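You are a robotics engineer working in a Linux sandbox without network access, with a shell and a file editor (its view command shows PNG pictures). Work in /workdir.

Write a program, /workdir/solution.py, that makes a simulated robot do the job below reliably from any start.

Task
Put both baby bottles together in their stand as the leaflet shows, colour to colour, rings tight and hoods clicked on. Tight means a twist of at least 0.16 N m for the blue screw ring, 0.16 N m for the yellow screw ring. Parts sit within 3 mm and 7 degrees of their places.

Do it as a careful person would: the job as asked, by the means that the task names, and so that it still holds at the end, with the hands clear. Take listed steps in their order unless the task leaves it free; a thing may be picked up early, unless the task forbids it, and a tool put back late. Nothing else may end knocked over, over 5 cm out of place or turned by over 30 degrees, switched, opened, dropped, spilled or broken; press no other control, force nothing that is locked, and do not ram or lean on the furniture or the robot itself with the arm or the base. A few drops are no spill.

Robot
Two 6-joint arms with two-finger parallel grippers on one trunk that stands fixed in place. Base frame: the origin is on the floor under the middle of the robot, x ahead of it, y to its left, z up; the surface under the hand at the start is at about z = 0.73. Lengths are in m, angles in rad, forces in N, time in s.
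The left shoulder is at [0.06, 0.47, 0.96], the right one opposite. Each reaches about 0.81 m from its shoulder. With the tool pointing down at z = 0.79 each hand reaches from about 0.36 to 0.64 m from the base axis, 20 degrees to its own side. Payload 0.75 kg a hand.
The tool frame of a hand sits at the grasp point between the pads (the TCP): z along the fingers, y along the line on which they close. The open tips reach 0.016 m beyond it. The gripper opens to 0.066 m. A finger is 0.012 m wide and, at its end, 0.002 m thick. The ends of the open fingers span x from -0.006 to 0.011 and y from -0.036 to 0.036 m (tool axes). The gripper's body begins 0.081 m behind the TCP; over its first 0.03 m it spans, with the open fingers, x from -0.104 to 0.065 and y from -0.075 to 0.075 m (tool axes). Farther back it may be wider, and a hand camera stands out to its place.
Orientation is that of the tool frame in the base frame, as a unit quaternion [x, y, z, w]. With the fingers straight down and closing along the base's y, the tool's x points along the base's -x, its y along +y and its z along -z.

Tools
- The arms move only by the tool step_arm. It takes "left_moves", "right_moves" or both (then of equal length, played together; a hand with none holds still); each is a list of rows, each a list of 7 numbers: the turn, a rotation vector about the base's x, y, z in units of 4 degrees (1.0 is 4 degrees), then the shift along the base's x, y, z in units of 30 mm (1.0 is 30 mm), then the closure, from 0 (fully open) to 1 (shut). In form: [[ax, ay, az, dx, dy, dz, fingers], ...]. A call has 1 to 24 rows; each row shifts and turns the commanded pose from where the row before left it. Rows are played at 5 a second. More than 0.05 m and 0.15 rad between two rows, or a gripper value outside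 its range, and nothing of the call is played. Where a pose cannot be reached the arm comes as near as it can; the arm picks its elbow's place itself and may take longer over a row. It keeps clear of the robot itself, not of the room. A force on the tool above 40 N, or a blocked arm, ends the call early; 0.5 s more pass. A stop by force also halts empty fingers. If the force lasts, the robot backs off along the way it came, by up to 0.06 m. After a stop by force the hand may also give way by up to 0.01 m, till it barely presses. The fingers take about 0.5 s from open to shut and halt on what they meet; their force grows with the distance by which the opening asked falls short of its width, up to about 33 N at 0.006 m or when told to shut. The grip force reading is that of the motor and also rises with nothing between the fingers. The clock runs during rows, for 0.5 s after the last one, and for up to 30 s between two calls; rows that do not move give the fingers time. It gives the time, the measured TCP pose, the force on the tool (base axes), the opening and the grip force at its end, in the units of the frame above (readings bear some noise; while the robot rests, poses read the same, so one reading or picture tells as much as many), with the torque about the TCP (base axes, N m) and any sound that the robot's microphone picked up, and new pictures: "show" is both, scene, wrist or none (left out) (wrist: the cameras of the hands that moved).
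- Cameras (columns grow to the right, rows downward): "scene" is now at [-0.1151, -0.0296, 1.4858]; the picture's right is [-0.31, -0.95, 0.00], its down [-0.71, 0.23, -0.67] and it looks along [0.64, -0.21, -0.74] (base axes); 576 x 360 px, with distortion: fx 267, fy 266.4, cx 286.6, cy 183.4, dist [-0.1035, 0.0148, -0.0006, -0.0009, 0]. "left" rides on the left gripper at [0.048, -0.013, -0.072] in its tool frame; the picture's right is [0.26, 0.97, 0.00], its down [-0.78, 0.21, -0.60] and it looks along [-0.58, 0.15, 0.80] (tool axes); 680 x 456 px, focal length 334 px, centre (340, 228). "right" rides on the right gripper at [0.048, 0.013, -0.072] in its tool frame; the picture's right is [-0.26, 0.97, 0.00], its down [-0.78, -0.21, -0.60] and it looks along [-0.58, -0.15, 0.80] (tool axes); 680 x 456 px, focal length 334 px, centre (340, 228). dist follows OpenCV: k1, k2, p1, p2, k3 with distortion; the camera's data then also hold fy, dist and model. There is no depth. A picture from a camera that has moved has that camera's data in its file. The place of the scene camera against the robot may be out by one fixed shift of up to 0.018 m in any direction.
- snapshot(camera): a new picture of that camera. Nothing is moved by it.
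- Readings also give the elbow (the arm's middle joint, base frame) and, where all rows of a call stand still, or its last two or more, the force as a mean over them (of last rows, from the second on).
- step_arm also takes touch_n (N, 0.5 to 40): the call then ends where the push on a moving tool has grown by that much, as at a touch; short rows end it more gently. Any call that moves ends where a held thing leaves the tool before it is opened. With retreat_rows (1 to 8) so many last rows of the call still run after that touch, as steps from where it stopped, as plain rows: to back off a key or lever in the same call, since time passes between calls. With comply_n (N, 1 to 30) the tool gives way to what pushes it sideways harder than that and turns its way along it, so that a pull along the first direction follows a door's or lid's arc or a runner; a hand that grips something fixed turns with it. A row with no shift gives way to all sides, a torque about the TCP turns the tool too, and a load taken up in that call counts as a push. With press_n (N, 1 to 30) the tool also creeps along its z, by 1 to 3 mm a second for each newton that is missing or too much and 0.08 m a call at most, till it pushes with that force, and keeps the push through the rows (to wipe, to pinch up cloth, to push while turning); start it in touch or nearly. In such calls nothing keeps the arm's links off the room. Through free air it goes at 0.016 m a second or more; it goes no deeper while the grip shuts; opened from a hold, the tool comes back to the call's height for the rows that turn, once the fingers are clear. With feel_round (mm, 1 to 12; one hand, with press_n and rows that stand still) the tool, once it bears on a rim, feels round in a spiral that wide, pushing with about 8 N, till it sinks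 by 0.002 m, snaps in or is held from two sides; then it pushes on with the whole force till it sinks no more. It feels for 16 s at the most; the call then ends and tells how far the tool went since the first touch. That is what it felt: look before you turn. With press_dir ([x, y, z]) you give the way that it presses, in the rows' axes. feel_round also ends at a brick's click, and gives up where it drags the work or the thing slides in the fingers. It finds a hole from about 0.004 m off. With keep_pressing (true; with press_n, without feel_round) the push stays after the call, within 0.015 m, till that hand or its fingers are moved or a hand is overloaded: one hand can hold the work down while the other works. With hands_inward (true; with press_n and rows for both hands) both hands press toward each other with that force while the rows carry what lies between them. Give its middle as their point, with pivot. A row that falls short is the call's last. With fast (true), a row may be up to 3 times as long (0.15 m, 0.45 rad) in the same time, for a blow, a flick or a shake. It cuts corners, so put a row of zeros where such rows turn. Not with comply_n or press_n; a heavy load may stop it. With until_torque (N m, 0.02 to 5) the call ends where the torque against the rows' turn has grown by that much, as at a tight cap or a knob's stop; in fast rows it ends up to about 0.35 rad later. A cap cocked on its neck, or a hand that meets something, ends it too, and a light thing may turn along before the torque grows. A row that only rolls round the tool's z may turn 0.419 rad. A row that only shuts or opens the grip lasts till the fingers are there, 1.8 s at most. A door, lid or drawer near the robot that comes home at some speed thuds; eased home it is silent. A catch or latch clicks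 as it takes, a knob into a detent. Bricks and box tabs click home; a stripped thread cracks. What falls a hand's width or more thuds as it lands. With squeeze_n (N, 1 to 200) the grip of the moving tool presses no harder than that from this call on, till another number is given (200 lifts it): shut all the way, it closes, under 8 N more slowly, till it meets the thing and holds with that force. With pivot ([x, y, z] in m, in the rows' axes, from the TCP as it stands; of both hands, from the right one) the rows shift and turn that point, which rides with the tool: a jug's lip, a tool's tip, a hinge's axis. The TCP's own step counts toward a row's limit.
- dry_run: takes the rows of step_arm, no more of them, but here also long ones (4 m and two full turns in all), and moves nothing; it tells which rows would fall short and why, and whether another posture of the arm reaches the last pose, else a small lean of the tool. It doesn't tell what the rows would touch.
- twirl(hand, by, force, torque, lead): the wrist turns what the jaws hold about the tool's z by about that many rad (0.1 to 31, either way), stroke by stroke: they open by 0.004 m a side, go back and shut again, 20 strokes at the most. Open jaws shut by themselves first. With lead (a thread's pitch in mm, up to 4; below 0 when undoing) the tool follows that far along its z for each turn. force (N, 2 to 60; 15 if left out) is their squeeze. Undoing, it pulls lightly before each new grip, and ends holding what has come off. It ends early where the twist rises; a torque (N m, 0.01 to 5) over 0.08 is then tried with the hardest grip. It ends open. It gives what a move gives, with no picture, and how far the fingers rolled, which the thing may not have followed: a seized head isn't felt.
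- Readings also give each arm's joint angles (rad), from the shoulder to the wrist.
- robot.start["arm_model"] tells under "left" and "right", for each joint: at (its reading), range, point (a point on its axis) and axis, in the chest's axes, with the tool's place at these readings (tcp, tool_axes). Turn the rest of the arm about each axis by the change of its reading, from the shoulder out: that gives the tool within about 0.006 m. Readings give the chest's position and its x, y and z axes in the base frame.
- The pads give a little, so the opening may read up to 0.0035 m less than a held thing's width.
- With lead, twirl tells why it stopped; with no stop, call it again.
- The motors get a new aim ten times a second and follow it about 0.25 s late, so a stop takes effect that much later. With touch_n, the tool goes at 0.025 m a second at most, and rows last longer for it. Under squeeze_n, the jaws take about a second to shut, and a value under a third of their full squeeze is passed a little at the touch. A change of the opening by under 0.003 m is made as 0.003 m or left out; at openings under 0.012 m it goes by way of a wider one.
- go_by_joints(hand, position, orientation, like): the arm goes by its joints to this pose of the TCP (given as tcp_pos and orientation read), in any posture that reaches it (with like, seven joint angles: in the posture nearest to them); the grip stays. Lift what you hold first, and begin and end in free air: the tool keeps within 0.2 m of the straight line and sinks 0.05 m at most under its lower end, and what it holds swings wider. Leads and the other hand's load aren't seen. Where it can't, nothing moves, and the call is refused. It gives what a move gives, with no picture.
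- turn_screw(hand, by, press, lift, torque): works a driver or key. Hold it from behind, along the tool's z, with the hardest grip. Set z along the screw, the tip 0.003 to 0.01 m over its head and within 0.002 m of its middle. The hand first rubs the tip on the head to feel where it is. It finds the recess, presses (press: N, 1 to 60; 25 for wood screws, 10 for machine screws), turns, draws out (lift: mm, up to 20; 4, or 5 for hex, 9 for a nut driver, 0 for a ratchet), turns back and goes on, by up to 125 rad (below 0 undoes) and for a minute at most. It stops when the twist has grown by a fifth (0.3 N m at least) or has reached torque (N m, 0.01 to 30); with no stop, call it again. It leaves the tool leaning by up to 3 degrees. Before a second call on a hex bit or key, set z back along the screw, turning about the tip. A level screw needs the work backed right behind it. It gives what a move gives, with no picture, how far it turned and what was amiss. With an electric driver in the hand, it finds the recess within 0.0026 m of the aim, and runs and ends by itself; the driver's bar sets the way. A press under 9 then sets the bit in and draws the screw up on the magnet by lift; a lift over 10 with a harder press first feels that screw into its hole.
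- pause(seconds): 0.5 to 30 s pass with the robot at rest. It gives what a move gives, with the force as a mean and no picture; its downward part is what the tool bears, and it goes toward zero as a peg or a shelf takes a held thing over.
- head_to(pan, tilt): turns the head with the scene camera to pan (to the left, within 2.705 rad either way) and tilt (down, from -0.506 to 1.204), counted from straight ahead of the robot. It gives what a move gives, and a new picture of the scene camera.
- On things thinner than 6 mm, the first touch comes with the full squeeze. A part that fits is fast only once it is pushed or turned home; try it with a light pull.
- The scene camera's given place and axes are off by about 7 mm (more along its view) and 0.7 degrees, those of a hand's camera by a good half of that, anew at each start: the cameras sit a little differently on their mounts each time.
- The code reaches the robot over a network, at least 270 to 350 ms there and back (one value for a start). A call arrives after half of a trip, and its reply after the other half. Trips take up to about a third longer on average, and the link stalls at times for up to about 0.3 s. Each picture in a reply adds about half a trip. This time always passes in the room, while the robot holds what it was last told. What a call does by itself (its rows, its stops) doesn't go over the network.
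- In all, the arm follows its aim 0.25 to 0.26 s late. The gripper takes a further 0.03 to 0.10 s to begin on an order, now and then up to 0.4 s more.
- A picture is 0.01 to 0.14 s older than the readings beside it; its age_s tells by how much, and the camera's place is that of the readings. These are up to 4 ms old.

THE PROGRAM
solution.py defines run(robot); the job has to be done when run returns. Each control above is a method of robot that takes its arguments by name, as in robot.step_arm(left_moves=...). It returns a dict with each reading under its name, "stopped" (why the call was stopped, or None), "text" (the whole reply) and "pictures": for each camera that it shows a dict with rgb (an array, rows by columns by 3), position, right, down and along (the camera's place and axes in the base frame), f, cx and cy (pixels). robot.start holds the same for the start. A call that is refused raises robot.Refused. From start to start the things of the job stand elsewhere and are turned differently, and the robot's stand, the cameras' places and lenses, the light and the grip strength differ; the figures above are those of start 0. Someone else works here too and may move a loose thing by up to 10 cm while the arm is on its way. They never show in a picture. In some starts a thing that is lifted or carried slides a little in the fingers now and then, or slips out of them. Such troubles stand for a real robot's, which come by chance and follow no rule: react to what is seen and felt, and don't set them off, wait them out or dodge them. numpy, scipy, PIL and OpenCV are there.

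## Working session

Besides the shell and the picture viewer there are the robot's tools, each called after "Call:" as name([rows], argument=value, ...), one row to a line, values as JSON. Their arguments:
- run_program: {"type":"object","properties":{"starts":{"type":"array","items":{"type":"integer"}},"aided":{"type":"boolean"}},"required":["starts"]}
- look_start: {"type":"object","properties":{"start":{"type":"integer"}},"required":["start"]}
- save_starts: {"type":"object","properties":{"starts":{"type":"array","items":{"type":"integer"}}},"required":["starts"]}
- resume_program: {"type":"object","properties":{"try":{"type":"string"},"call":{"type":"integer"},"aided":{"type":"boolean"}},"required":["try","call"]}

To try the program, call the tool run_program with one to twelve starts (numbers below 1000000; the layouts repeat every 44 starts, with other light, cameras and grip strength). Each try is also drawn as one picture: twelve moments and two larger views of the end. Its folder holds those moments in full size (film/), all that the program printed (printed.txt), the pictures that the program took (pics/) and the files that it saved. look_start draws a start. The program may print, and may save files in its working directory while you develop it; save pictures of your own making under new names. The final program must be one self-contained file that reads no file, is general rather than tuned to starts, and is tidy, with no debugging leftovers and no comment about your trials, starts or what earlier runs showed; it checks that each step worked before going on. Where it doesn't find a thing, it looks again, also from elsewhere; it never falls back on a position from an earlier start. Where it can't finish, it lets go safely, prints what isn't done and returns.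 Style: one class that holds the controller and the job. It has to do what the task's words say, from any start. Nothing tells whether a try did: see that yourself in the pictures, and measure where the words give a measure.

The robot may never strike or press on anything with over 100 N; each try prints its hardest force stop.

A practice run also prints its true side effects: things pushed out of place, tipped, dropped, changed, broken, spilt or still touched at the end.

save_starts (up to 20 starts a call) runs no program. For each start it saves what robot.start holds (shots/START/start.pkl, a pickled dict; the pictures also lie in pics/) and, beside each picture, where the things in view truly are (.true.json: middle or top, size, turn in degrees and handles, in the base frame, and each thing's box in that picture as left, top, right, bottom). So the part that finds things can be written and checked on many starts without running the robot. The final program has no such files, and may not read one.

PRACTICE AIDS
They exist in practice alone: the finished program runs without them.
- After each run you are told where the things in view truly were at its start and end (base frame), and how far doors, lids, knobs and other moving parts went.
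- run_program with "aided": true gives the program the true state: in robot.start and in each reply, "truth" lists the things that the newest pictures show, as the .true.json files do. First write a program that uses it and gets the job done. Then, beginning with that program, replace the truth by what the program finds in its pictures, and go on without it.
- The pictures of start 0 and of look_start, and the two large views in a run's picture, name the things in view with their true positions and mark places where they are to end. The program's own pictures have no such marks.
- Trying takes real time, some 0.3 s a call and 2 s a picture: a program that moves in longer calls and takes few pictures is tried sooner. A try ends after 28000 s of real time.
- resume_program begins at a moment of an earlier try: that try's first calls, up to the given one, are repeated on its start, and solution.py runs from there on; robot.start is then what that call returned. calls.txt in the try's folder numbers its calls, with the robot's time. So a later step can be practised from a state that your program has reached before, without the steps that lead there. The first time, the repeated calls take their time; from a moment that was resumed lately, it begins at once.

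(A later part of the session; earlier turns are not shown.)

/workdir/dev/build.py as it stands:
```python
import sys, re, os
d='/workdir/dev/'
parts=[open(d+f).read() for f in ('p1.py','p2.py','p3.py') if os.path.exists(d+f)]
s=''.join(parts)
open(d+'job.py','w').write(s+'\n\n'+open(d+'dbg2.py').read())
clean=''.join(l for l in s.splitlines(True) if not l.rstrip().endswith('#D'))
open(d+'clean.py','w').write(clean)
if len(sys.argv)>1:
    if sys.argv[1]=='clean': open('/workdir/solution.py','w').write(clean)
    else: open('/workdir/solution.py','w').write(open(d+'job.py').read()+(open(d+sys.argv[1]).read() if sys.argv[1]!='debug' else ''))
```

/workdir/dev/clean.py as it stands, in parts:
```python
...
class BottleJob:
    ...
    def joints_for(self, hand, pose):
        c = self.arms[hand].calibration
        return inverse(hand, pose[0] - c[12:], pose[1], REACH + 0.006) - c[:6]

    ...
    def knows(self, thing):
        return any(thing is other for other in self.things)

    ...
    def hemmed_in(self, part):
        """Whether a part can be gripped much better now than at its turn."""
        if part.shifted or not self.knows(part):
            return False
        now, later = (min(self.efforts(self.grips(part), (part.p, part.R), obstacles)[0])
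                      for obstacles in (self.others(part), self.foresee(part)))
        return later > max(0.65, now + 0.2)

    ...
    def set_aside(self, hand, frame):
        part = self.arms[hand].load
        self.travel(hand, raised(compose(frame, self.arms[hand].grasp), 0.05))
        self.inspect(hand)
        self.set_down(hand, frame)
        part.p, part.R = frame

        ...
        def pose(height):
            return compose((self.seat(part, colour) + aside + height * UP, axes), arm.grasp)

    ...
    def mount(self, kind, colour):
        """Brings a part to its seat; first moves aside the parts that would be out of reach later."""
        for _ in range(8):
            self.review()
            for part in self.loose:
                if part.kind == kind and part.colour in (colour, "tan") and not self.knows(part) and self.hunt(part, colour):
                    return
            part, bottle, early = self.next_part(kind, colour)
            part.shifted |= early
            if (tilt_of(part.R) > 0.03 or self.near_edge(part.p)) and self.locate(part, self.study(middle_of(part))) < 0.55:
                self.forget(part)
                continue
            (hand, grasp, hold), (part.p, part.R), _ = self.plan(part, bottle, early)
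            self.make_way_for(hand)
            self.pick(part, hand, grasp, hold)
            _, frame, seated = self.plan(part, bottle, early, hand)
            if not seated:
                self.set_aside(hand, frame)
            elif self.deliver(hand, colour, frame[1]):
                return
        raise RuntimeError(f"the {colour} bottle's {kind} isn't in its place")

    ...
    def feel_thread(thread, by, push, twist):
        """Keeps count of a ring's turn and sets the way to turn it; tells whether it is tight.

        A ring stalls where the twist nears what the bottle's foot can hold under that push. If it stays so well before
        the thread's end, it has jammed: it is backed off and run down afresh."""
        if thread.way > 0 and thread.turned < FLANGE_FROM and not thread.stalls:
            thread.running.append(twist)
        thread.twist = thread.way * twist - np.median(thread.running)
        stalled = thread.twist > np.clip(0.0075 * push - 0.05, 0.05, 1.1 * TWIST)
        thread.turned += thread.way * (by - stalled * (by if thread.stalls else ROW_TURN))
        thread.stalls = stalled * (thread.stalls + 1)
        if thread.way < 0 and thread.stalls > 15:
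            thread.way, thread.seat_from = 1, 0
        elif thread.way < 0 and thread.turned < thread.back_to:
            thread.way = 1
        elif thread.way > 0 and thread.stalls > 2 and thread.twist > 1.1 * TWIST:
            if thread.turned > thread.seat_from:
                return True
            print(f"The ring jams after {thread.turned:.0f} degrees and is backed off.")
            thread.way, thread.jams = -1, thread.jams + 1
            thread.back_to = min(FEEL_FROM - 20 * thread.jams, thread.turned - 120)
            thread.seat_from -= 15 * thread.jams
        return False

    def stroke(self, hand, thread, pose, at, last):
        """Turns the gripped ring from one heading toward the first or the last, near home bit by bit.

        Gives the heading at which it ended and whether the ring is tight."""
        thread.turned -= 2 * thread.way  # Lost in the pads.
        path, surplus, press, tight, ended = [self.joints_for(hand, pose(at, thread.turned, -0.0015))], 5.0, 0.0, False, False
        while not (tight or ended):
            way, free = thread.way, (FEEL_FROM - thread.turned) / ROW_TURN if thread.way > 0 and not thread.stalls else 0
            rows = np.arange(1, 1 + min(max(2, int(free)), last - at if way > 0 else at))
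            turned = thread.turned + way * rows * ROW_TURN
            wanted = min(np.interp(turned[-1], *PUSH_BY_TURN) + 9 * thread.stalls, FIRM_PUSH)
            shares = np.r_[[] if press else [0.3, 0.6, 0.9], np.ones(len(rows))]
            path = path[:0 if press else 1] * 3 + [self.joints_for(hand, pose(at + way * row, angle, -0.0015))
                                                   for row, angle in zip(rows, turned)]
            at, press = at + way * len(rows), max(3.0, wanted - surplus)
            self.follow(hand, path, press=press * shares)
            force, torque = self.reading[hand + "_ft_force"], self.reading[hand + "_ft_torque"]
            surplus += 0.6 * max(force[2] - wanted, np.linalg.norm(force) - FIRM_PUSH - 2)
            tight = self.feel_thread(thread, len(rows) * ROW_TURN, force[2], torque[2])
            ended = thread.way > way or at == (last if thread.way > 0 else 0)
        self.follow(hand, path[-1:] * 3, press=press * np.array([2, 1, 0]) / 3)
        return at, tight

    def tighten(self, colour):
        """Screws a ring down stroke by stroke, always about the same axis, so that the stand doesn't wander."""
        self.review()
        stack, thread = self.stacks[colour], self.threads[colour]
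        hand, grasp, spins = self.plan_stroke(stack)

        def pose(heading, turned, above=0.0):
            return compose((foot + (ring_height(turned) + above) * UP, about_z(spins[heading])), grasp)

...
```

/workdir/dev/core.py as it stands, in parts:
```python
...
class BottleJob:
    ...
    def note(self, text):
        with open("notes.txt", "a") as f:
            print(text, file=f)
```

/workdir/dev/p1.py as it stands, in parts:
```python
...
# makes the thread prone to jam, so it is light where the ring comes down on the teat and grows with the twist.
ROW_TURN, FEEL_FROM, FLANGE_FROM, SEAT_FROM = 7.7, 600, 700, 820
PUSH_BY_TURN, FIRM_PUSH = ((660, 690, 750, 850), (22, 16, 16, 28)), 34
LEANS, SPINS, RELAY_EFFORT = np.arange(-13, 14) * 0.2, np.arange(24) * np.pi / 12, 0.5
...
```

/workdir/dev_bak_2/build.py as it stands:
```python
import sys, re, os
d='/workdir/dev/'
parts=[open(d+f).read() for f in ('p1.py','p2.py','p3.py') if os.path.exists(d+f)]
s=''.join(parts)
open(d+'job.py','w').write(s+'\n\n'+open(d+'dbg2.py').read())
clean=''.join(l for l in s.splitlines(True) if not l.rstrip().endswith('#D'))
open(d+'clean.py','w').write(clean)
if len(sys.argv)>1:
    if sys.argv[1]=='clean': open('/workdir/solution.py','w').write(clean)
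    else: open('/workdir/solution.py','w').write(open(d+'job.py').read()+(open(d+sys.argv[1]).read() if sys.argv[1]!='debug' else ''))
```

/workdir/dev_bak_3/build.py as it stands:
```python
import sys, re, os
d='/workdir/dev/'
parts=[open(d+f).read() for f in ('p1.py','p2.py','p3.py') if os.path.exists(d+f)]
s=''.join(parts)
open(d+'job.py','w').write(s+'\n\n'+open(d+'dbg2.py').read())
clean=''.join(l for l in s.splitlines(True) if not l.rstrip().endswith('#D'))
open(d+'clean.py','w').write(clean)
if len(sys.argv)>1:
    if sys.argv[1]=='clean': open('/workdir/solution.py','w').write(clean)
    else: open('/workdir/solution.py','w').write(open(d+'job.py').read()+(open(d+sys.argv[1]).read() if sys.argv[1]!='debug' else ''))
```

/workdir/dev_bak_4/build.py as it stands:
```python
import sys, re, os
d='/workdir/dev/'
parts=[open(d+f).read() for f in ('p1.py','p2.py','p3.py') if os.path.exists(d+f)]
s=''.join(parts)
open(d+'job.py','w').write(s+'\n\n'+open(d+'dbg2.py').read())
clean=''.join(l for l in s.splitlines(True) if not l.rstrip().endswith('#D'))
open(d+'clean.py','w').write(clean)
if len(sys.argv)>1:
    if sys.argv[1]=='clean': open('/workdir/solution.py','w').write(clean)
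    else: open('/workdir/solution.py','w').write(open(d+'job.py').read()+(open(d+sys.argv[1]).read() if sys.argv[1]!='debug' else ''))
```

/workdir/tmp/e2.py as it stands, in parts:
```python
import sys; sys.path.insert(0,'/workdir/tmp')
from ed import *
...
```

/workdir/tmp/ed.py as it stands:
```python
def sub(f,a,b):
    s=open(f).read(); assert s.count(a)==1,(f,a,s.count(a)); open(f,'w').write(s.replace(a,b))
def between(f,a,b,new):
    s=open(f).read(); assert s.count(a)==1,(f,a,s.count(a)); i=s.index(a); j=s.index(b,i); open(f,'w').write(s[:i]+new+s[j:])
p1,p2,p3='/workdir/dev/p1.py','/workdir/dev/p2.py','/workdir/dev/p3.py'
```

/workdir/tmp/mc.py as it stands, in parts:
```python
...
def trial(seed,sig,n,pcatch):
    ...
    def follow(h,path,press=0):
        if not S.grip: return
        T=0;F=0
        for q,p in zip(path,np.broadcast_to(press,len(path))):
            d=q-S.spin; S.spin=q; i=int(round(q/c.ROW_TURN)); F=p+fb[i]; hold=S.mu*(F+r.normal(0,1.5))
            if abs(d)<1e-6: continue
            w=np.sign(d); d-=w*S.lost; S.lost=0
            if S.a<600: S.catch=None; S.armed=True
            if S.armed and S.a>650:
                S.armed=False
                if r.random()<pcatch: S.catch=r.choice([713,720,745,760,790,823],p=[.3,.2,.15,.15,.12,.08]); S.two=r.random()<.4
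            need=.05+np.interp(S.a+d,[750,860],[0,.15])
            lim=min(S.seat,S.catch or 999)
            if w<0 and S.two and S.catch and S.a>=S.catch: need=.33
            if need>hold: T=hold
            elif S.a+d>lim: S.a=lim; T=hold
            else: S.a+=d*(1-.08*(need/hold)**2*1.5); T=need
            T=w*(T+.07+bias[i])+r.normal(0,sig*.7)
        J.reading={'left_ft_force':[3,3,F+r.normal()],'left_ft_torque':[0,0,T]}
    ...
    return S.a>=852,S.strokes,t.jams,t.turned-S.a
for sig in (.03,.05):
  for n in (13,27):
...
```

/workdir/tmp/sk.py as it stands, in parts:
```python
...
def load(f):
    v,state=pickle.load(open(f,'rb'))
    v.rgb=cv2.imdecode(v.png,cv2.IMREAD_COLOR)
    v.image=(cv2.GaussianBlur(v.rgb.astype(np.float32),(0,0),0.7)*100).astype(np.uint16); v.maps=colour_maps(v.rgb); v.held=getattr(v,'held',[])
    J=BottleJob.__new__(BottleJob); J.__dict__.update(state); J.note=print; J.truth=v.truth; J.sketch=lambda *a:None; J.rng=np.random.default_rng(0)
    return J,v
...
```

```bash
cd /workdir && grep -v "guess\|confirm " runs/058_start28/notes.txt | sed -n 14,50p | cut -c1-200; echo; grep -v "guess\|confirm " runs/058_start9/notes.txt | sed -n 4,75p | cut -c1-420
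```

```text
   ! t=177.7 call 58 stopped in row 1 (left hand): the held thing left the tool; the commanded pose is now the measured one []
  !! the left arm stopped short: stopped in row 1 (left hand): the held thing left the tool; the commanded pose is now the measured one t=177.7 calls=58
   plan blue bottle->blue right lean 0.40 low 0.058 cost 0.33+0.17 from [ 0.574 -0.085  0.74 ] to [ 0.455 -0.015  0.748] tilt 0.00 early False
      near blue bottle 0.91 moved [-0.7 -0.7  0.8]
      settle 0 miss [ 2.4 -2.7  2.5] 0.007
      settle 1 miss [-0.9  0.6 -3.9] 0.005
      settle 2 miss [0.2 0.3 0.2] 0.006
      lower 56 miss [-0.1  0.5 -1.1] F [1.7, 1.6, 2.1] w 0.066
      lower 43 miss [-0.   0.6  0.7] F [1.9, 0.9, 2.9] w 0.066
      lower 29 miss [-0.5 -0.  -0.9] F [1.0, 1.3, 1.8] w 0.066
      lower 16 miss [0.6 1.  0.9] F [2.4, 1.1, 1.1] w 0.066
      lower 2 miss [-0.5  0.3 -1.3] F [0.9, 1.4, 3.1] w 0.066
      lowered miss [-0.6  0.5  0.1] F [1.6, 1.3, 2.2] w 0.066
      gripped 0.0530 19.6
      held 0.62 w 0.053 foot [29.5  0.  67.5] -> [29.   0.5 68.2] axis [-0.389  0.    -0.921] -> [-0.404 -0.01  -0.915]
   plan blue bottle->blue right lean 0.42 low 0.058 cost 0.00+0.19 from [ 0.566 -0.091  0.742] to [ 0.455 -0.015  0.748] tilt 0.00 early False
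      held 0.89 w 0.053 foot [29.   0.5 68.2] -> [26.2  0.9 69.2] axis [-0.404 -0.01  -0.915] -> [-0.366 -0.014 -0.931]
      held 0.87 w 0.053 foot [26.2  0.9 69.2] -> [26.1  1.  69.5] axis [-0.366 -0.014 -0.931] -> [-0.371 -0.016 -0.929]
      stand 0.71 True moved [-1.2  0.2 -0.1] yaw -1.6
      settle 0 miss [ 0.4 -0.7 -1.1] 0.006
      held 0.93 w 0.053 foot [26.1  1.  69.5] -> [26.4  1.  69.2] axis [-0.371 -0.016 -0.929] -> [-0.37  -0.016 -0.929]
      stand 0.75 True moved [ 0.5 -0.2  0.3] yaw -1.0
      settle 0 miss [ 1.4 -1.7  1.3] 0.008
      settle 1 miss [-0.5  0.7 -0.9] 0.008
      held 0.92 w 0.053 foot [26.4  1.  69.2] -> [26.5  1.  69.3] axis [-0.37  -0.016 -0.929] -> [-0.371 -0.016 -0.928]
      stand 0.72 True moved [-0.3 -0.7  0.3] yaw -0.4
      lined up 0.036 [ 1.2 -0.1  0.3] tilt 0.003 TRUE d [1. 0.] z 0.784 tilt 0 mine z 0.7844
      lower 25 miss [-1.3  0.2  0.7] F [1.5, 0.2, 2.2] w 0.053
      lower 13 miss [-0.9  0.3 -1.1] F [0.7, 0.3, 3.0] w 0.053
      lower 2 miss [-0.3  0.7  0.7] F [1.0, 0.5, 2.1] w 0.053
      lowered miss [-0.8  0.4 -0.2] F [1.5, 1.0, 3.4] w 0.053
      held 0.82 w 0.053 foot [26.5  1.  69.3] -> [27.   1.  69.1] axis [-0.371 -0.016 -0.928] -> [-0.377 -0.015 -0.926]
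      lined up 0 [ 0.6 -0.3  0.3] tilt 0.004 TRUE d [1. 0.] z 0.748 tilt 0 mine z 0.7484
      stand 0.88 True moved [-0.2 -0.1  0. ] yaw -0.4
   on seat 0.88 [1.5 0.5 0.6] tilt 0.003 TRUE d [1. 0.] z 0.748 tilt 0 mine z 0.7488
== put the bottle for the yellow socket in place  call 102 t=282.5 cpu 29
   plan yellow bottle->yellow right lean 0.00 low 0.058 cost 0.01+0.01 from [ 0.53  -0.268  0.741] to [ 0.453 -0.126  0.748] tilt 0.00 early False

== put the bottle for the blue socket in place  call 45 t=126.8 cpu 17
   plan blue bottle->blue left lean 0.20 low 0.058 cost 0.05+0.25 from [0.55  0.197 0.739] to [0.495 0.046 0.747] tilt 0.00 early False
      near blue bottle 1.00 moved [-0.3  0.2  0.2]
      settle 0 miss [-0.5 -0.1 -3.1] 0.006
      settle 1 miss [-0.8  0.5 -1.5] 0.008
      lower 59 miss [-0.8  0.7 -1. ] F [1.4, 0.1, 2.4] w 0.0659
      lower 48 miss [0.7 1.  0.2] F [1.2, -0.5, 2.0] w 0.0659
      lower 36 miss [ 0.4  1.6 -0.5] F [0.7, -0.8, 1.7] w 0.0659
      lower 25 miss [-1.1  0.1 -0. ] F [0.1, 0.3, 3.1] w 0.0659
      lower 13 miss [-0.6 -0.2  0.2] F [1.2, -0.3, 1.4] w 0.0659
      lower 2 miss [ 0.4 -0.5  1.1] F [-0.4, 0.1, 2.2] w 0.0659
      lowered miss [ 0.1 -0.3  1.9] F [1.0, -0.4, 2.5] w 0.0659
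      gripped 0.0525 18.3
      held 0.94 w 0.0525 foot [15.8  0.  69.1] -> [13.7 -0.1 69.6] axis [-0.199  0.    -0.98 ] -> [-0.189 -0.001 -0.982]
   plan blue bottle->blue left lean 0.19 low 0.058 cost 0.00+0.24 from [0.543 0.201 0.743] to [0.495 0.046 0.747] tilt 0.00 early False
      held 0.93 w 0.0522 foot [13.7 -0.1 69.6] -> [16.  -0.2 84. ] axis [-0.189 -0.001 -0.982] -> [-0.185  0.    -0.983]
      held 0.95 w 0.0522 foot [16.  -0.2 84. ] -> [15.9 -0.1 84.1] axis [-0.185  0.    -0.983] -> [-0.185 -0.    -0.983]
      stand 0.84 True moved [ 0.6 -0.9 -0.3] yaw 0.1
      settle 0 miss [ 1.1 -2.6  4.8] 0.011
      settle 1 miss [-0.9  0.6 -2.6] 0.004
      held 0.91 w 0.0525 foot [15.9 -0.1 84.1] -> [ 8.2  0.  92.5] axis [-0.185 -0.    -0.983] -> [-0.066 -0.002 -0.998]
      stand 0.86 True moved [0.  0.2 0.5] yaw 0.3
      settle 0 miss [ 8.2 -8.7  2.1] 0.003
   ! t: 201.5
left_tcp_pos: [0.4928, 0.0453, 0.8807]
left_orientation: [0.391, 0.919, -0.046, 0.018]
left_ft_force: [-5.0, 4.6, -0.6]
left_ft_torque: [0.04, -0.07, -0.09]
left_gripper_width: 0.0525
left_finger_force: 19.2
left_joint angles: [0.752, 1.129, 0.0, 0.291, 0.075, 1.656, -0.044]
left_elbow: [0.277, 0.2671, 1.035]
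left hand out of reach, approached as far as the arm can: row 1 (row 1: the arm 
  !! the left arm stopped short: out of reach t=201.5 calls=71
      settle 0 miss [ -5.    1.6 -16.6] 0.038
      settle 1 miss [0.6 0.5 0.5] 0.006
      lower 13 miss [-0.1  1.2 -1.3] F [1.7, -1.7, 1.7] w 0.0522
      lower 2 miss [0.4 1.1 0.6] F [2.1, -0.4, 1.9] w 0.0522
      lowered miss [-0.3  1.4 -0.9] F [-0.2, 0.5, 6.7] w 0.0522
   missing ['blue bottle']
   plan blue bottle->blue left lean 0.40 low 0.058 cost 0.18+0.17 from [0.508 0.15  0.74 ] to [0.496 0.045 0.747] tilt 0.00 early False
      near blue bottle 0.97 moved [-0.1 -0.7 -0.4]
      settle 0 miss [ 1.3 -0.4 -0. ] 0.008
      lower 56 miss [ 1.1  0.5 -1.2] F [1.5, -0.3, 3.3] w 0.0659
      lower 43 miss [ 1.2 -0.   0.2] F [0.5, -0.9, 2.9] w 0.0659
      lower 29 miss [0.3 1.2 0.1] F [-0.5, 1.3, 2.7] w 0.0659
      lower 16 miss [ 0.7  1.6 -1.4] F [1.2, -0.6, 2.7] w 0.0659
      lower 2 miss [-0.7  0.6  0.3] F [-0.3, -0.4, 1.3] w 0.0659
      lowered miss [0.  0.6 1.5] F [0.7, -0.1, 1.6] w 0.0659
      gripped 0.0522 19.9
      held 0.81 w 0.0522 foot [30.2  0.  67.3] -> [30.  -0.  67.6] axis [-0.389  0.    -0.921] -> [-0.387 -0.001 -0.922]
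   plan blue bottle->blue left lean 0.40 low 0.058 cost 0.00+0.17 from [0.499 0.156 0.745] to [0.496 0.045 0.747] tilt 0.00 early False
      held 0.81 w 0.0522 foot [30.  -0.  67.6] -> [30.  -0.  67.7] axis [-0.387 -0.001 -0.922] -> [-0.389 -0.001 -0.921]
      held 0.87 w 0.0522 foot [30.  -0.  67.7] -> [31.1 -0.1 72.7] axis [-0.389 -0.001 -0.921] -> [-0.378 -0.    -0.926]
      stand 0.64 True moved [-0.5  0.3 -0.4] yaw 0.0
      settle 0 miss [-1.6 -3.9  0.2] 0.008
      settle 1 miss [-0.5  0.6  1.1] 0.007
      held 0.82 w 0.0522 foot [31.1 -0.1 72.7] -> [31.1 -0.2 72.5] axis [-0.378 -0.    -0.926] -> [-0.375  0.    -0.927]
      stand 0.78 True moved [ 0.  -0.2  0.5] yaw 0.3
      settle 0 miss [-0.   1.6 -0.9] 0.006
      settle 1 miss [ 0.1  0.7 -0.2] 0.006
      held 0.84 w 0.0522 foot [31.1 -0.2 72.5] -> [31.1 -0.2 72.6] axis [-0.375  0.    -0.927] -> [-0.376 -0.    -0.927]
      stand 0.80 True moved [0.  0.1 0. ] yaw 0.3
      lined up 0.036 [-0.2 -0.6 -0.2] tilt 0.008 TRUE d [ 0. -2.] z 0.783 tilt 0 mine z 0.7833
      lower 25 miss [0.2 1.1 0.2] F [0.9, -1.6, 0.8] w 0.0522
      lower 13 miss [0.8 0.9 0.9] F [-0.5, -0.6, 2.5] w 0.0522
      lower 2 miss [ 0.5  0.5 -1.2] F [1.3, -0.8, 1.9] w 0.0522
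      lowered miss [-0.3  1.3 -0.6] F [-0.3, -1.0, 4.4] w 0.0522
      held 0.83 w 0.0522 foot [31.1 -0.2 72.6] -> [31.2 -0.1 72.5] axis [-0.376 -0.    -0.927] -> [-0.377 -0.    -0.926]
      lined up 0 [-0.  -1.2  0.6] tilt 0.005 TRUE d [0. 0.] z 0.748 tilt 0 mine z 0.7481
      stand 0.85 True moved [ 0.2 -0.3  0.7] yaw 0.7
   on seat 0.94 [-0.1 -0.1  0.5] tilt 0.007 TRUE d [0. 0.] z 0.748 tilt 0 mine z 0.7487
```

```bash
cd /workdir && cat > tmp/e3.py <<'EOF'
import sys; sys.path.insert(0,'/workdir/tmp')
from ed import *
sub(p1,"7.7, 600, 700, 820","7.7, 600, 700, 842")
sub(p1,"((660, 690, 750, 850), (22, 16, 16, 28)), 34","((660, 690, 790, 860), (22, 15, 15, 23)), 35")
sub(p3,"thread.way, thread.jams = -1, thread.jams + 1","thread.way, thread.stalls, thread.jams = -1, 0, thread.jams + 1")
sub(p3,"thread.seat_from -= 15 * thread.jams","thread.seat_from -= 12 * thread.jams")
between(p3,"        thread.turned -= 2 * thread.way  # Lost","    def tighten(self, colour):",'''        way, end, surplus, press, tight = thread.way, last if thread.way > 0 else 0, 5.0, 0.0, False
        thread.turned -= 2 * way  # Lost in the pads.
        path = [self.joints_for(hand, pose(at, thread.turned, -0.0015))]
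        while at != end and thread.way == way and not tight:
            free = int((FEEL_FROM - thread.turned) / ROW_TURN) if way > 0 and not thread.stalls else 0
            rows = np.arange(1, 1 + min(max(2, free), abs(end - at)))
            turned = thread.turned + way * rows * ROW_TURN
            wanted = min(np.interp(turned[-1], *PUSH_BY_TURN) + 6 * thread.stalls, 27 + thread.stalls)
            shares = np.r_[[] if press else [0.3, 0.6, 0.9], np.ones(len(rows))]
            path = ([] if press else path * 3) + [self.joints_for(hand, pose(at + way * row, angle, -0.0015))
                                                  for row, angle in zip(rows, turned)]
            at, press = at + way * len(rows), np.clip(wanted - surplus, 3, max(press + 6, 18))
            self.follow(hand, path, press=press * shares)
            force, torque = self.reading[hand + "_ft_force"], self.reading[hand + "_ft_torque"]
            surplus += 0.6 * (max(force[2], np.linalg.norm(force) - max(0, MOST_FORCE - wanted)) - press - surplus)
            tight = self.feel_thread(thread, len(rows) * ROW_TURN, force[2], torque[2])
            self.note(f"      turn {way * len(rows)} F {force} T {torque} want {wanted:.0f} press {press:.0f} count {thread.turned:.0f} rise {thread.twist:.2f} stalls {thread.stalls}")  #D
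        self.follow(hand, path[-1:] * 3, press=press * np.array([2, 1, 0]) / 3)
        return at, tight

''')
sub(p3,"6 * thread.stalls, 27 + thread.stalls)","6 * thread.stalls, 27 + thread.stalls, MOST_FORCE)")
sub(p1,"PUSH_BY_TURN, FIRM_PUSH =","PUSH_BY_TURN, MOST_FORCE =")
sub(p3,"max(0, MOST_FORCE - wanted))","MOST_FORCE + wanted)")
sub(p3,"if part.shifted or not self.knows(part):","if part.shifted > 1 or not self.knows(part):")
sub(p3,"part.shifted |= early","part.shifted += early")
sub(p3,"""                self.set_aside(hand, frame)
            elif""","""                self.set_aside(hand, frame)
                part.shifted += early
            elif""")
EOF
python3 tmp/e3.py; grep -n "shifted" dev/p?.py; python3 dev/build.py debug; sed -i 's/\[713,720,745,760,790,823\],p=\[.3,.2,.15,.15,.12,.08\]/[713,720,745,760,790,815,837],p=[.25,.15,.15,.15,.1,.1,.1]/' tmp/mc.py; python3 tmp/mc.py
```

```text
dev/p1.py:234:                           shape=SHAPES[kind], pieces=pieces, squash=np.ones(3), prior=None, shifted=False)
dev/p3.py:109:        if part.shifted > 1 or not self.knows(part):
dev/p3.py:395:            part.shifted += early
dev/p3.py:405:                part.shifted += early
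0.03 13 0 ok 1.000 strokes 15.4 jams 0.66 err -19+-44
0.03 13 0.3 ok 0.953 strokes 17.5 jams 1.07 err -20+-44
0.03 27 0 ok 1.000 strokes 8.0 jams 0.75 err -24+-41
0.03 27 0.3 ok 0.958 strokes 8.8 jams 1.07 err -20+-40
0.05 13 0 ok 0.985 strokes 18.6 jams 1.09 err -21+-54
0.05 13 0.3 ok 0.870 strokes 20.2 jams 1.47 err -14+-59
0.05 27 0 ok 0.993 strokes 9.1 jams 1.02 err -24+-47
0.05 27 0.3 ok 0.905 strokes 10.0 jams 1.38 err -17+-51
```

```bash
cd /workdir && sed -i 's/need=.05+np.interp(S.a+d,\[750,860\],\[0,.15\])/need=.05+np.interp(S.a+d,[660,700,780,840,860],[0,-.025,-.025,.06,.13])/; s/(1-.08\*(need\/hold)\*\*2\*1.5)/(1-.05*(need\/hold)**2)/' tmp/mc.py && python3 - <<'EOF'
s=open('/workdir/tmp/mc.py').read()
s=s[:s.index('for sig in (.03')]+'''
for c.SEAT_FROM in (828,835,842):
  for c.PUSH_BY_TURN in (((660, 690, 790, 860), (22, 15, 15, 23)),((660, 690, 790, 860), (22, 16, 16, 26))):
   for sig in (.025,.04):
    o=''
    for pc in (0,.3):
        R=np.array([trial(s,sig,15,pc) for s in range(200)],float)
        o+=' | ok %.3f strokes %.1f jams %.2f err %.0f+-%.0f'%(*R.mean(0),R[:,3].std())
    print(c.SEAT_FROM,c.PUSH_BY_TURN[1],sig,o)
'''
open('/workdir/tmp/mc.py','w').write(s)
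EOF
python3 tmp/mc.py
```

```text
828 (22, 15, 15, 23) 0.025  | ok 1.000 strokes 9.0 jams 0.00 err -4+-9 | ok 0.975 strokes 10.4 jams 0.26 err -5+-15
828 (22, 15, 15, 23) 0.04  | ok 1.000 strokes 9.0 jams 0.00 err -6+-13 | ok 0.965 strokes 10.6 jams 0.29 err -6+-18
828 (22, 16, 16, 26) 0.025  | ok 1.000 strokes 9.0 jams 0.00 err -3+-10 | ok 0.975 strokes 10.3 jams 0.24 err -2+-12
828 (22, 16, 16, 26) 0.04  | ok 1.000 strokes 9.0 jams 0.00 err -4+-13 | ok 0.960 strokes 10.5 jams 0.28 err -3+-16
835 (22, 15, 15, 23) 0.025  | ok 1.000 strokes 9.0 jams 0.00 err -4+-9 | ok 0.975 strokes 10.4 jams 0.27 err -5+-15
835 (22, 15, 15, 23) 0.04  | ok 1.000 strokes 9.3 jams 0.06 err -7+-20 | ok 0.975 strokes 11.0 jams 0.37 err -7+-22
835 (22, 16, 16, 26) 0.025  | ok 1.000 strokes 9.0 jams 0.00 err -3+-10 | ok 0.975 strokes 10.3 jams 0.25 err -2+-13
835 (22, 16, 16, 26) 0.04  | ok 1.000 strokes 9.2 jams 0.03 err -5+-19 | ok 0.970 strokes 10.8 jams 0.33 err -4+-21
842 (22, 15, 15, 23) 0.025  | ok 1.000 strokes 9.0 jams 0.00 err -4+-9 | ok 0.990 strokes 10.6 jams 0.29 err -5+-16
842 (22, 15, 15, 23) 0.04  | ok 1.000 strokes 10.3 jams 0.21 err -10+-28 | ok 0.985 strokes 12.2 jams 0.56 err -10+-28
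842 (22, 16, 16, 26) 0.025  | ok 1.000 strokes 9.0 jams 0.00 err -3+-10 | ok 0.985 strokes 10.5 jams 0.28 err -2+-13
842 (22, 16, 16, 26) 0.04  | ok 1.000 strokes 9.7 jams 0.10 err -5+-20 | ok 0.980 strokes 11.3 jams 0.41 err -5+-22
```

```bash
cd /workdir && sed -i 's/7.7, 600, 700, 842/7.7, 600, 700, 840/; s/(22, 15, 15, 23)/(22, 15, 15, 25)/; s/shifted=False/shifted=0/' dev/p1.py && python3 dev/build.py debug && cat tmp/plan.py | head -60; ls shots | tr '\n' ' '; python3 - <<'EOF'
import json,glob
done={0,1,2,3,5,6,7,9,10,13,20,21,27,28,30,34,38,41,42}
for s in range(44):
    T={}
    for f in glob.glob(f'/workdir/shots/{s}/**/*.true.json',recursive=True):
        d=json.load(open(f)); d=d if isinstance(d,list) else d.get('things',d)
        for t in d: T[(t['name'],tuple(t['centre']))]=t
    st=[k[1] for k in T if 'stand' in k[0]]
    far=max(k[1][0] for k in T if 'leaflet' not in k[0])
    near=min(k[1][0] for k in T if 'leaflet' not in k[0])
    print(s,'*' if s in done else ' ',st,len(T),near,far)
EOF
```

```text
import sys; sys.path.insert(0,'dev'); sys.path.insert(0,'tmp')
from job import *
from lay import truth
robot=SimpleNamespace(start=pickle.load(open('shots/0/start.pkl','rb')))
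def world(i):
    J=BottleJob(robot); J.note=lambda t:None
    ts=truth(i); used=[]
    def find(kind,colour):
        for x in ts:
            if x['name'].endswith(TRUE_NAME[kind]) and (kind in('teat','stand','board') or x['name'].startswith(colour)) and not any(u['name']==x['name'] and np.linalg.norm(np.subtract(u['centre'],x['centre']))<.01 for u in used):
                used.append(x); return x
    for t in [J.board,J.stand]+J.loose:
        x=find(t.kind,t.colour)
        if x is None: continue
        t.p=np.r_[x['centre'][:2],x['foot_top_z'][0]]
        if t.kind in('stand','board'): t.R=about_z(np.radians(x['yaw']+90))
        elif x['tilt']>5:
            t.R=about_z(-np.pi/2 if x['tilt']<40 else 0)@about_y(np.radians(x['tilt'])); t.p=np.array(x['centre'])-t.R[:,2]*t.shape.height/2
        J.things.append(t)
    J.loose=[t for t in J.loose if J.knows(t)]
    return J
if __name__=='__main__':
  for i in eval(sys.argv[1]):
    J=world(i); s=f'{i}: '; t0=time.process_time()
    for kind,colour in ORDER:
        if not any(p.kind==kind and p.colour in(colour,'tan') for p in J.loose) or (kind=='teat' and sum(p.kind=='teat' for p in J.loose)<2):
            t=make_thing(kind,'tan' if kind=='teat' else colour,[.3,-.55-.001*len(s),.73]); J.loose.append(t); J.things.append(t); s+='? '
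    for kind,colour in ORDER:
            try:
                for leg in range(8):
                    part,bottle,early=J.next_part(kind,colour); part.shifted|=early
                    s+=('*' if early else '')+part.kind[0]+':'
                    (hand,grasp,hold),(part.p,part.R),_=J.plan(part,bottle,early)
                    J.arms[hand].load,J.arms[hand].grasp,J.arms[hand].hold=part,grasp,hold
                    _,frame,seated=J.plan(part,bottle,early,hand); J.arms[hand].load=None; s+='!'*(hold.bother>0)
                    s+=f"{hand[0].upper()}{np.pi-tilt_of(grasp[1]):.1f}"+('' if seated else '> ')
                    part.p,part.R=frame
                    if seated: break
            except RuntimeError as e: s+='FAIL'; part=J.part_for(kind,colour)
            s+=' '; J.loose=[p for p in J.loose if p is not part]
            if kind=='bottle':
                part.p,part.R=J.seat(part,colour),np.eye(3); J.stacks[colour]=part; J.forget(part); J.things.append(part)
            else: J.forget(part); J.stacks[colour].pieces.append((part.shape,part.colour,PARTS[kind].seat*UP))
    print(s,f'{time.process_time()-t0:.0f}s',flush=True)
0 1 10 11 12 13 14 15 16 17 18 19 2 20 21 22 23 24 25 26 27 28 29 3 30 31 32 33 34 35 36 37 38 39 4 40 41 42 43 44 45 46 47 48 49 5 50 51 52 53 54 55 56 57 58 59 6 7 8 9 0 * [(0.45, -0.165, 0.759)] 10 0.313 0.551
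1 * [(0.45, -0.015, 0.759)] 11 0.33 0.554
2 * [(0.45, -0.015, 0.759)] 11 0.306 0.554
3 * [(0.45, -0.015, 0.759)] 11 0.312 0.479
4   [(0.45, -0.015, 0.759)] 11 0.31 0.547
5 * [(0.45, -0.015, 0.759)] 10 0.33 0.55
6 * [(0.4, -0.065, 0.759)] 11 0.283 0.501
7 * [(0.45, -0.015, 0.759)] 10 0.324 0.545
8   [(0.45, -0.015, 0.759)] 10 0.321 0.555
9 * [(0.5, -0.015, 0.759)] 10 0.364 0.608
10 * [(0.5, -0.015, 0.759)] 10 0.353 0.606
11   [(0.45, -0.065, 0.759)] 10 0.32 0.548
12   [(0.45, -0.165, 0.759)] 11 0.314 0.564
13 * [(0.4, -0.065, 0.759)] 10 0.274 0.5
14   [(0.45, -0.015, 0.759)] 11 0.301 0.562
15   [(0.4, -0.115, 0.759)] 11 0.288 0.499
16   [(0.45, -0.015, 0.759)] 10 0.314 0.565
17   [(0.5, -0.065, 0.759)] 10 0.362 0.609
18   [(0.45, -0.015, 0.759)] 10 0.317 0.543
19   [(0.45, -0.015, 0.759)] 11 0.329 0.564
20 * [(0.4, -0.065, 0.759)] 11 0.294 0.506
21 * [(0.45, -0.015, 0.759)] 10 0.358 0.56
22   [(0.45, -0.015, 0.759)] 10 0.31 0.557
23   [(0.4, -0.115, 0.759)] 11 0.282 0.503
24   [(0.45, -0.115, 0.759)] 10 0.299 0.564
25   [(0.45, -0.015, 0.759)] 10 0.323 0.548
26   [(0.45, -0.015, 0.759)] 11 0.322 0.549
27 * [(0.45, -0.015, 0.759)] 11 0.313 0.549
28 * [(0.45, -0.065, 0.759)] 10 0.323 0.569
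29   [(0.45, -0.015, 0.759)] 10 0.307 0.55
30 * [(0.4, -0.065, 0.759)] 11 0.283 0.505
31   [(0.45, -0.015, 0.759)] 11 0.316 0.558
32   [(0.45, -0.015, 0.759)] 11 0.313 0.544
33   [(0.45, -0.015, 0.759)] 10 0.316 0.567
34 * [(0.45, -0.165, 0.759)] 11 0.319 0.561
35   [(0.45, -0.015, 0.759)] 10 0.343 0.557
36   [(0.45, -0.065, 0.759)] 10 0.325 0.549
37   [(0.45, -0.015, 0.759)] 11 0.306 0.566
38 * [(0.5, -0.065, 0.759)] 10 0.362 0.599
39   [(0.45, -0.015, 0.759)] 10 0.307 0.565
40   [(0.45, -0.015, 0.759)] 11 0.309 0.546
41 * [(0.45, -0.115, 0.759)] 11 0.316 0.615
42 * [(0.4, -0.015, 0.759)] 11 0.278 0.513
43   [(0.45, -0.015, 0.759)] 11 0.323 0.549
```

Call:
run_program(starts=[17,9,21], aided=true)

```text
start 17: the program ran to its end; ended at 734 s after 288 calls; force stops 0; side effects: blue bottle is still touched; blue ring is still touched; picture: runs/059_start17/film.png
truly, at the start (base frame, m): blue baby bottle middle [0.37, 0.167, 0.796], turned -26.0 degrees; bottle teat middle [0.489, 0.093, 0.764], turned -23.0 degrees; yellow baby bottle middle [0.6, -0.281, 0.796], turned -140.0 degrees; bottle teat middle [0.362, -0.045, 0.764], turned 156.0 degrees; blue screw ring middle [0.372, -0.22, 0.75], turned -58.0 degrees; blue bottle hood middle [0.394, 0.056, 0.764], turned -175.0 degrees; yellow screw ring middle [0.575, 0.16, 0.75], turned 59.0 degrees; yellow bottle hood middle [0.609, -0.105, 0.764], turned 147.0 degrees; green draining board middle [0.47, -0.065, 0.735], turned -90.0 degrees; bottle stand middle [0.5, -0.065, 0.759], turned -90.0 degrees
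truly, at the end (base frame, m): blue baby bottle middle [0.385, -0.077, 0.797], turned -78.0 degrees; bottle teat middle [0.381, -0.079, 0.871], turned -44.0 degrees; yellow baby bottle middle [0.498, -0.131, 0.804], turned -127.0 degrees; bottle teat middle [0.498, -0.131, 0.878], turned 143.0 degrees; blue screw ring middle [0.382, -0.079, 0.858], turned -15.0 degrees; blue bottle hood middle [0.394, 0.056, 0.764], turned -175.0 degrees; yellow screw ring middle [0.575, 0.16, 0.75], turned 59.0 degrees; yellow bottle hood middle [0.492, -0.247, 0.764], turned 164.0 degrees; green draining board middle [0.47, -0.065, 0.735], turned -90.0 degrees; bottle stand middle [0.5, -0.076, 0.759], turned -92.0 degrees; bottle leaflet middle [0.787, 0.015, 0.863], turned -99.0 degrees
Trouble: the blue ring didn't go into its seat
Trouble: the right hand was held up on its way
Trouble: the right hand was held up on its way
Trouble: the right hand was held up on its way
debug stop

start 9: the program ran to its end; ended at 1769 s after 742 calls; force stops 0; side effects: none; picture: runs/059_start9/film.png
truly, at the start (base frame, m): blue baby bottle middle [0.556, 0.19, 0.796], turned -122.0 degrees; bottle teat middle [0.364, -0.043, 0.764], turned -63.0 degrees; yellow baby bottle middle [0.501, -0.164, 0.796], turned -177.0 degrees; bottle teat middle [0.406, -0.208, 0.764], turned 17.0 degrees; blue screw ring middle [0.608, -0.18, 0.75], turned 116.0 degrees; blue bottle hood middle [0.48, 0.217, 0.764], turned 90.0 degrees; yellow screw ring middle [0.377, 0.062, 0.75], turned -73.0 degrees; yellow bottle hood middle [0.474, -0.32, 0.759], turned -150.0 degrees; green draining board middle [0.47, -0.015, 0.735], turned -90.0 degrees; bottle stand middle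 [0.5, -0.015, 0.759], turned -90.0 degrees
truly, at the end (base frame, m): blue baby bottle middle [0.497, 0.042, 0.804], turned 172.0 degrees; yellow baby bottle middle [0.495, -0.068, 0.804], turned 148.0 degrees; bottle teat middle [0.496, -0.069, 0.878], turned -39.0 degrees; blue screw ring middle [0.497, 0.042, 0.859], turned -25.0 degrees; blue bottle hood middle [0.497, 0.042, 0.887], turned 60.0 degrees; yellow screw ring middle [0.495, -0.068, 0.859], turned 73.0 degrees; yellow bottle hood middle [0.495, -0.068, 0.887], turned -44.0 degrees
The ring jams after 702 degrees and is backed off.
The blue ring is tight after 854 degrees, with 0.34 N m more twist than it ran with.
Trouble: the yellow ring slid in the fingers
The yellow ring is tight after 867 degrees, with 0.19 N m more twist than it ran with.
Both bottles are together in the stand.

start 21: the program ran to its end; ended at 1998 s after 850 calls; force stops 0; side effects: none; picture: runs/059_start21/film.png
truly, at the start (base frame, m): blue baby bottle middle [0.56, 0.206, 0.796], turned -65.0 degrees; bottle teat middle [0.358, -0.069, 0.764], turned -60.0 degrees; yellow baby bottle middle [0.546, -0.101, 0.796], turned -156.0 degrees; bottle teat middle [0.43, -0.168, 0.764], turned 140.0 degrees; blue screw ring middle [0.461, -0.323, 0.74], turned -64.0 degrees; blue bottle hood middle [0.549, 0.079, 0.764], turned -114.0 degrees; yellow screw ring middle [0.44, 0.181, 0.75], turned 151.0 degrees; yellow bottle hood middle [0.365, -0.318, 0.759], turned 84.0 degrees; bottle stand middle [0.45, -0.015, 0.759], turned -90.0 degrees; green draining board middle [0.42, -0.015, 0.735], turned -90.0 degrees
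truly, at the end (base frame, m): blue baby bottle middle [0.444, 0.041, 0.804], turned -169.0 degrees; yellow baby bottle middle [0.445, -0.069, 0.804], turned 148.0 degrees; blue screw ring middle [0.444, 0.041, 0.859], turned -147.0 degrees; blue bottle hood middle [0.444, 0.041, 0.887], turned -69.0 degrees; yellow screw ring middle [0.445, -0.069, 0.859], turned -102.0 degrees; yellow bottle hood middle [0.445, -0.069, 0.887], turned -155.0 degrees
Trouble: the left arm stopped short: stopped in row 1 (left hand): the held thing left the tool; the commanded pose is now the measured one
The ring jams after 706 degrees and is backed off.
The ring jams after 654 degrees and is backed off.
The ring jams after 718 degrees and is backed off.
The ring jams after 672 degrees and is backed off.
The ring jams after 635 degrees and is backed off.
The ring jams after 591 degrees and is backed off.
The blue ring is tight after 591 degrees, with 0.19 N m more twist than it ran with.
The yellow ring is tight after 883 degrees, with 0.23 N m more twist than it ran with.
Both bottles are together in the stand.
```

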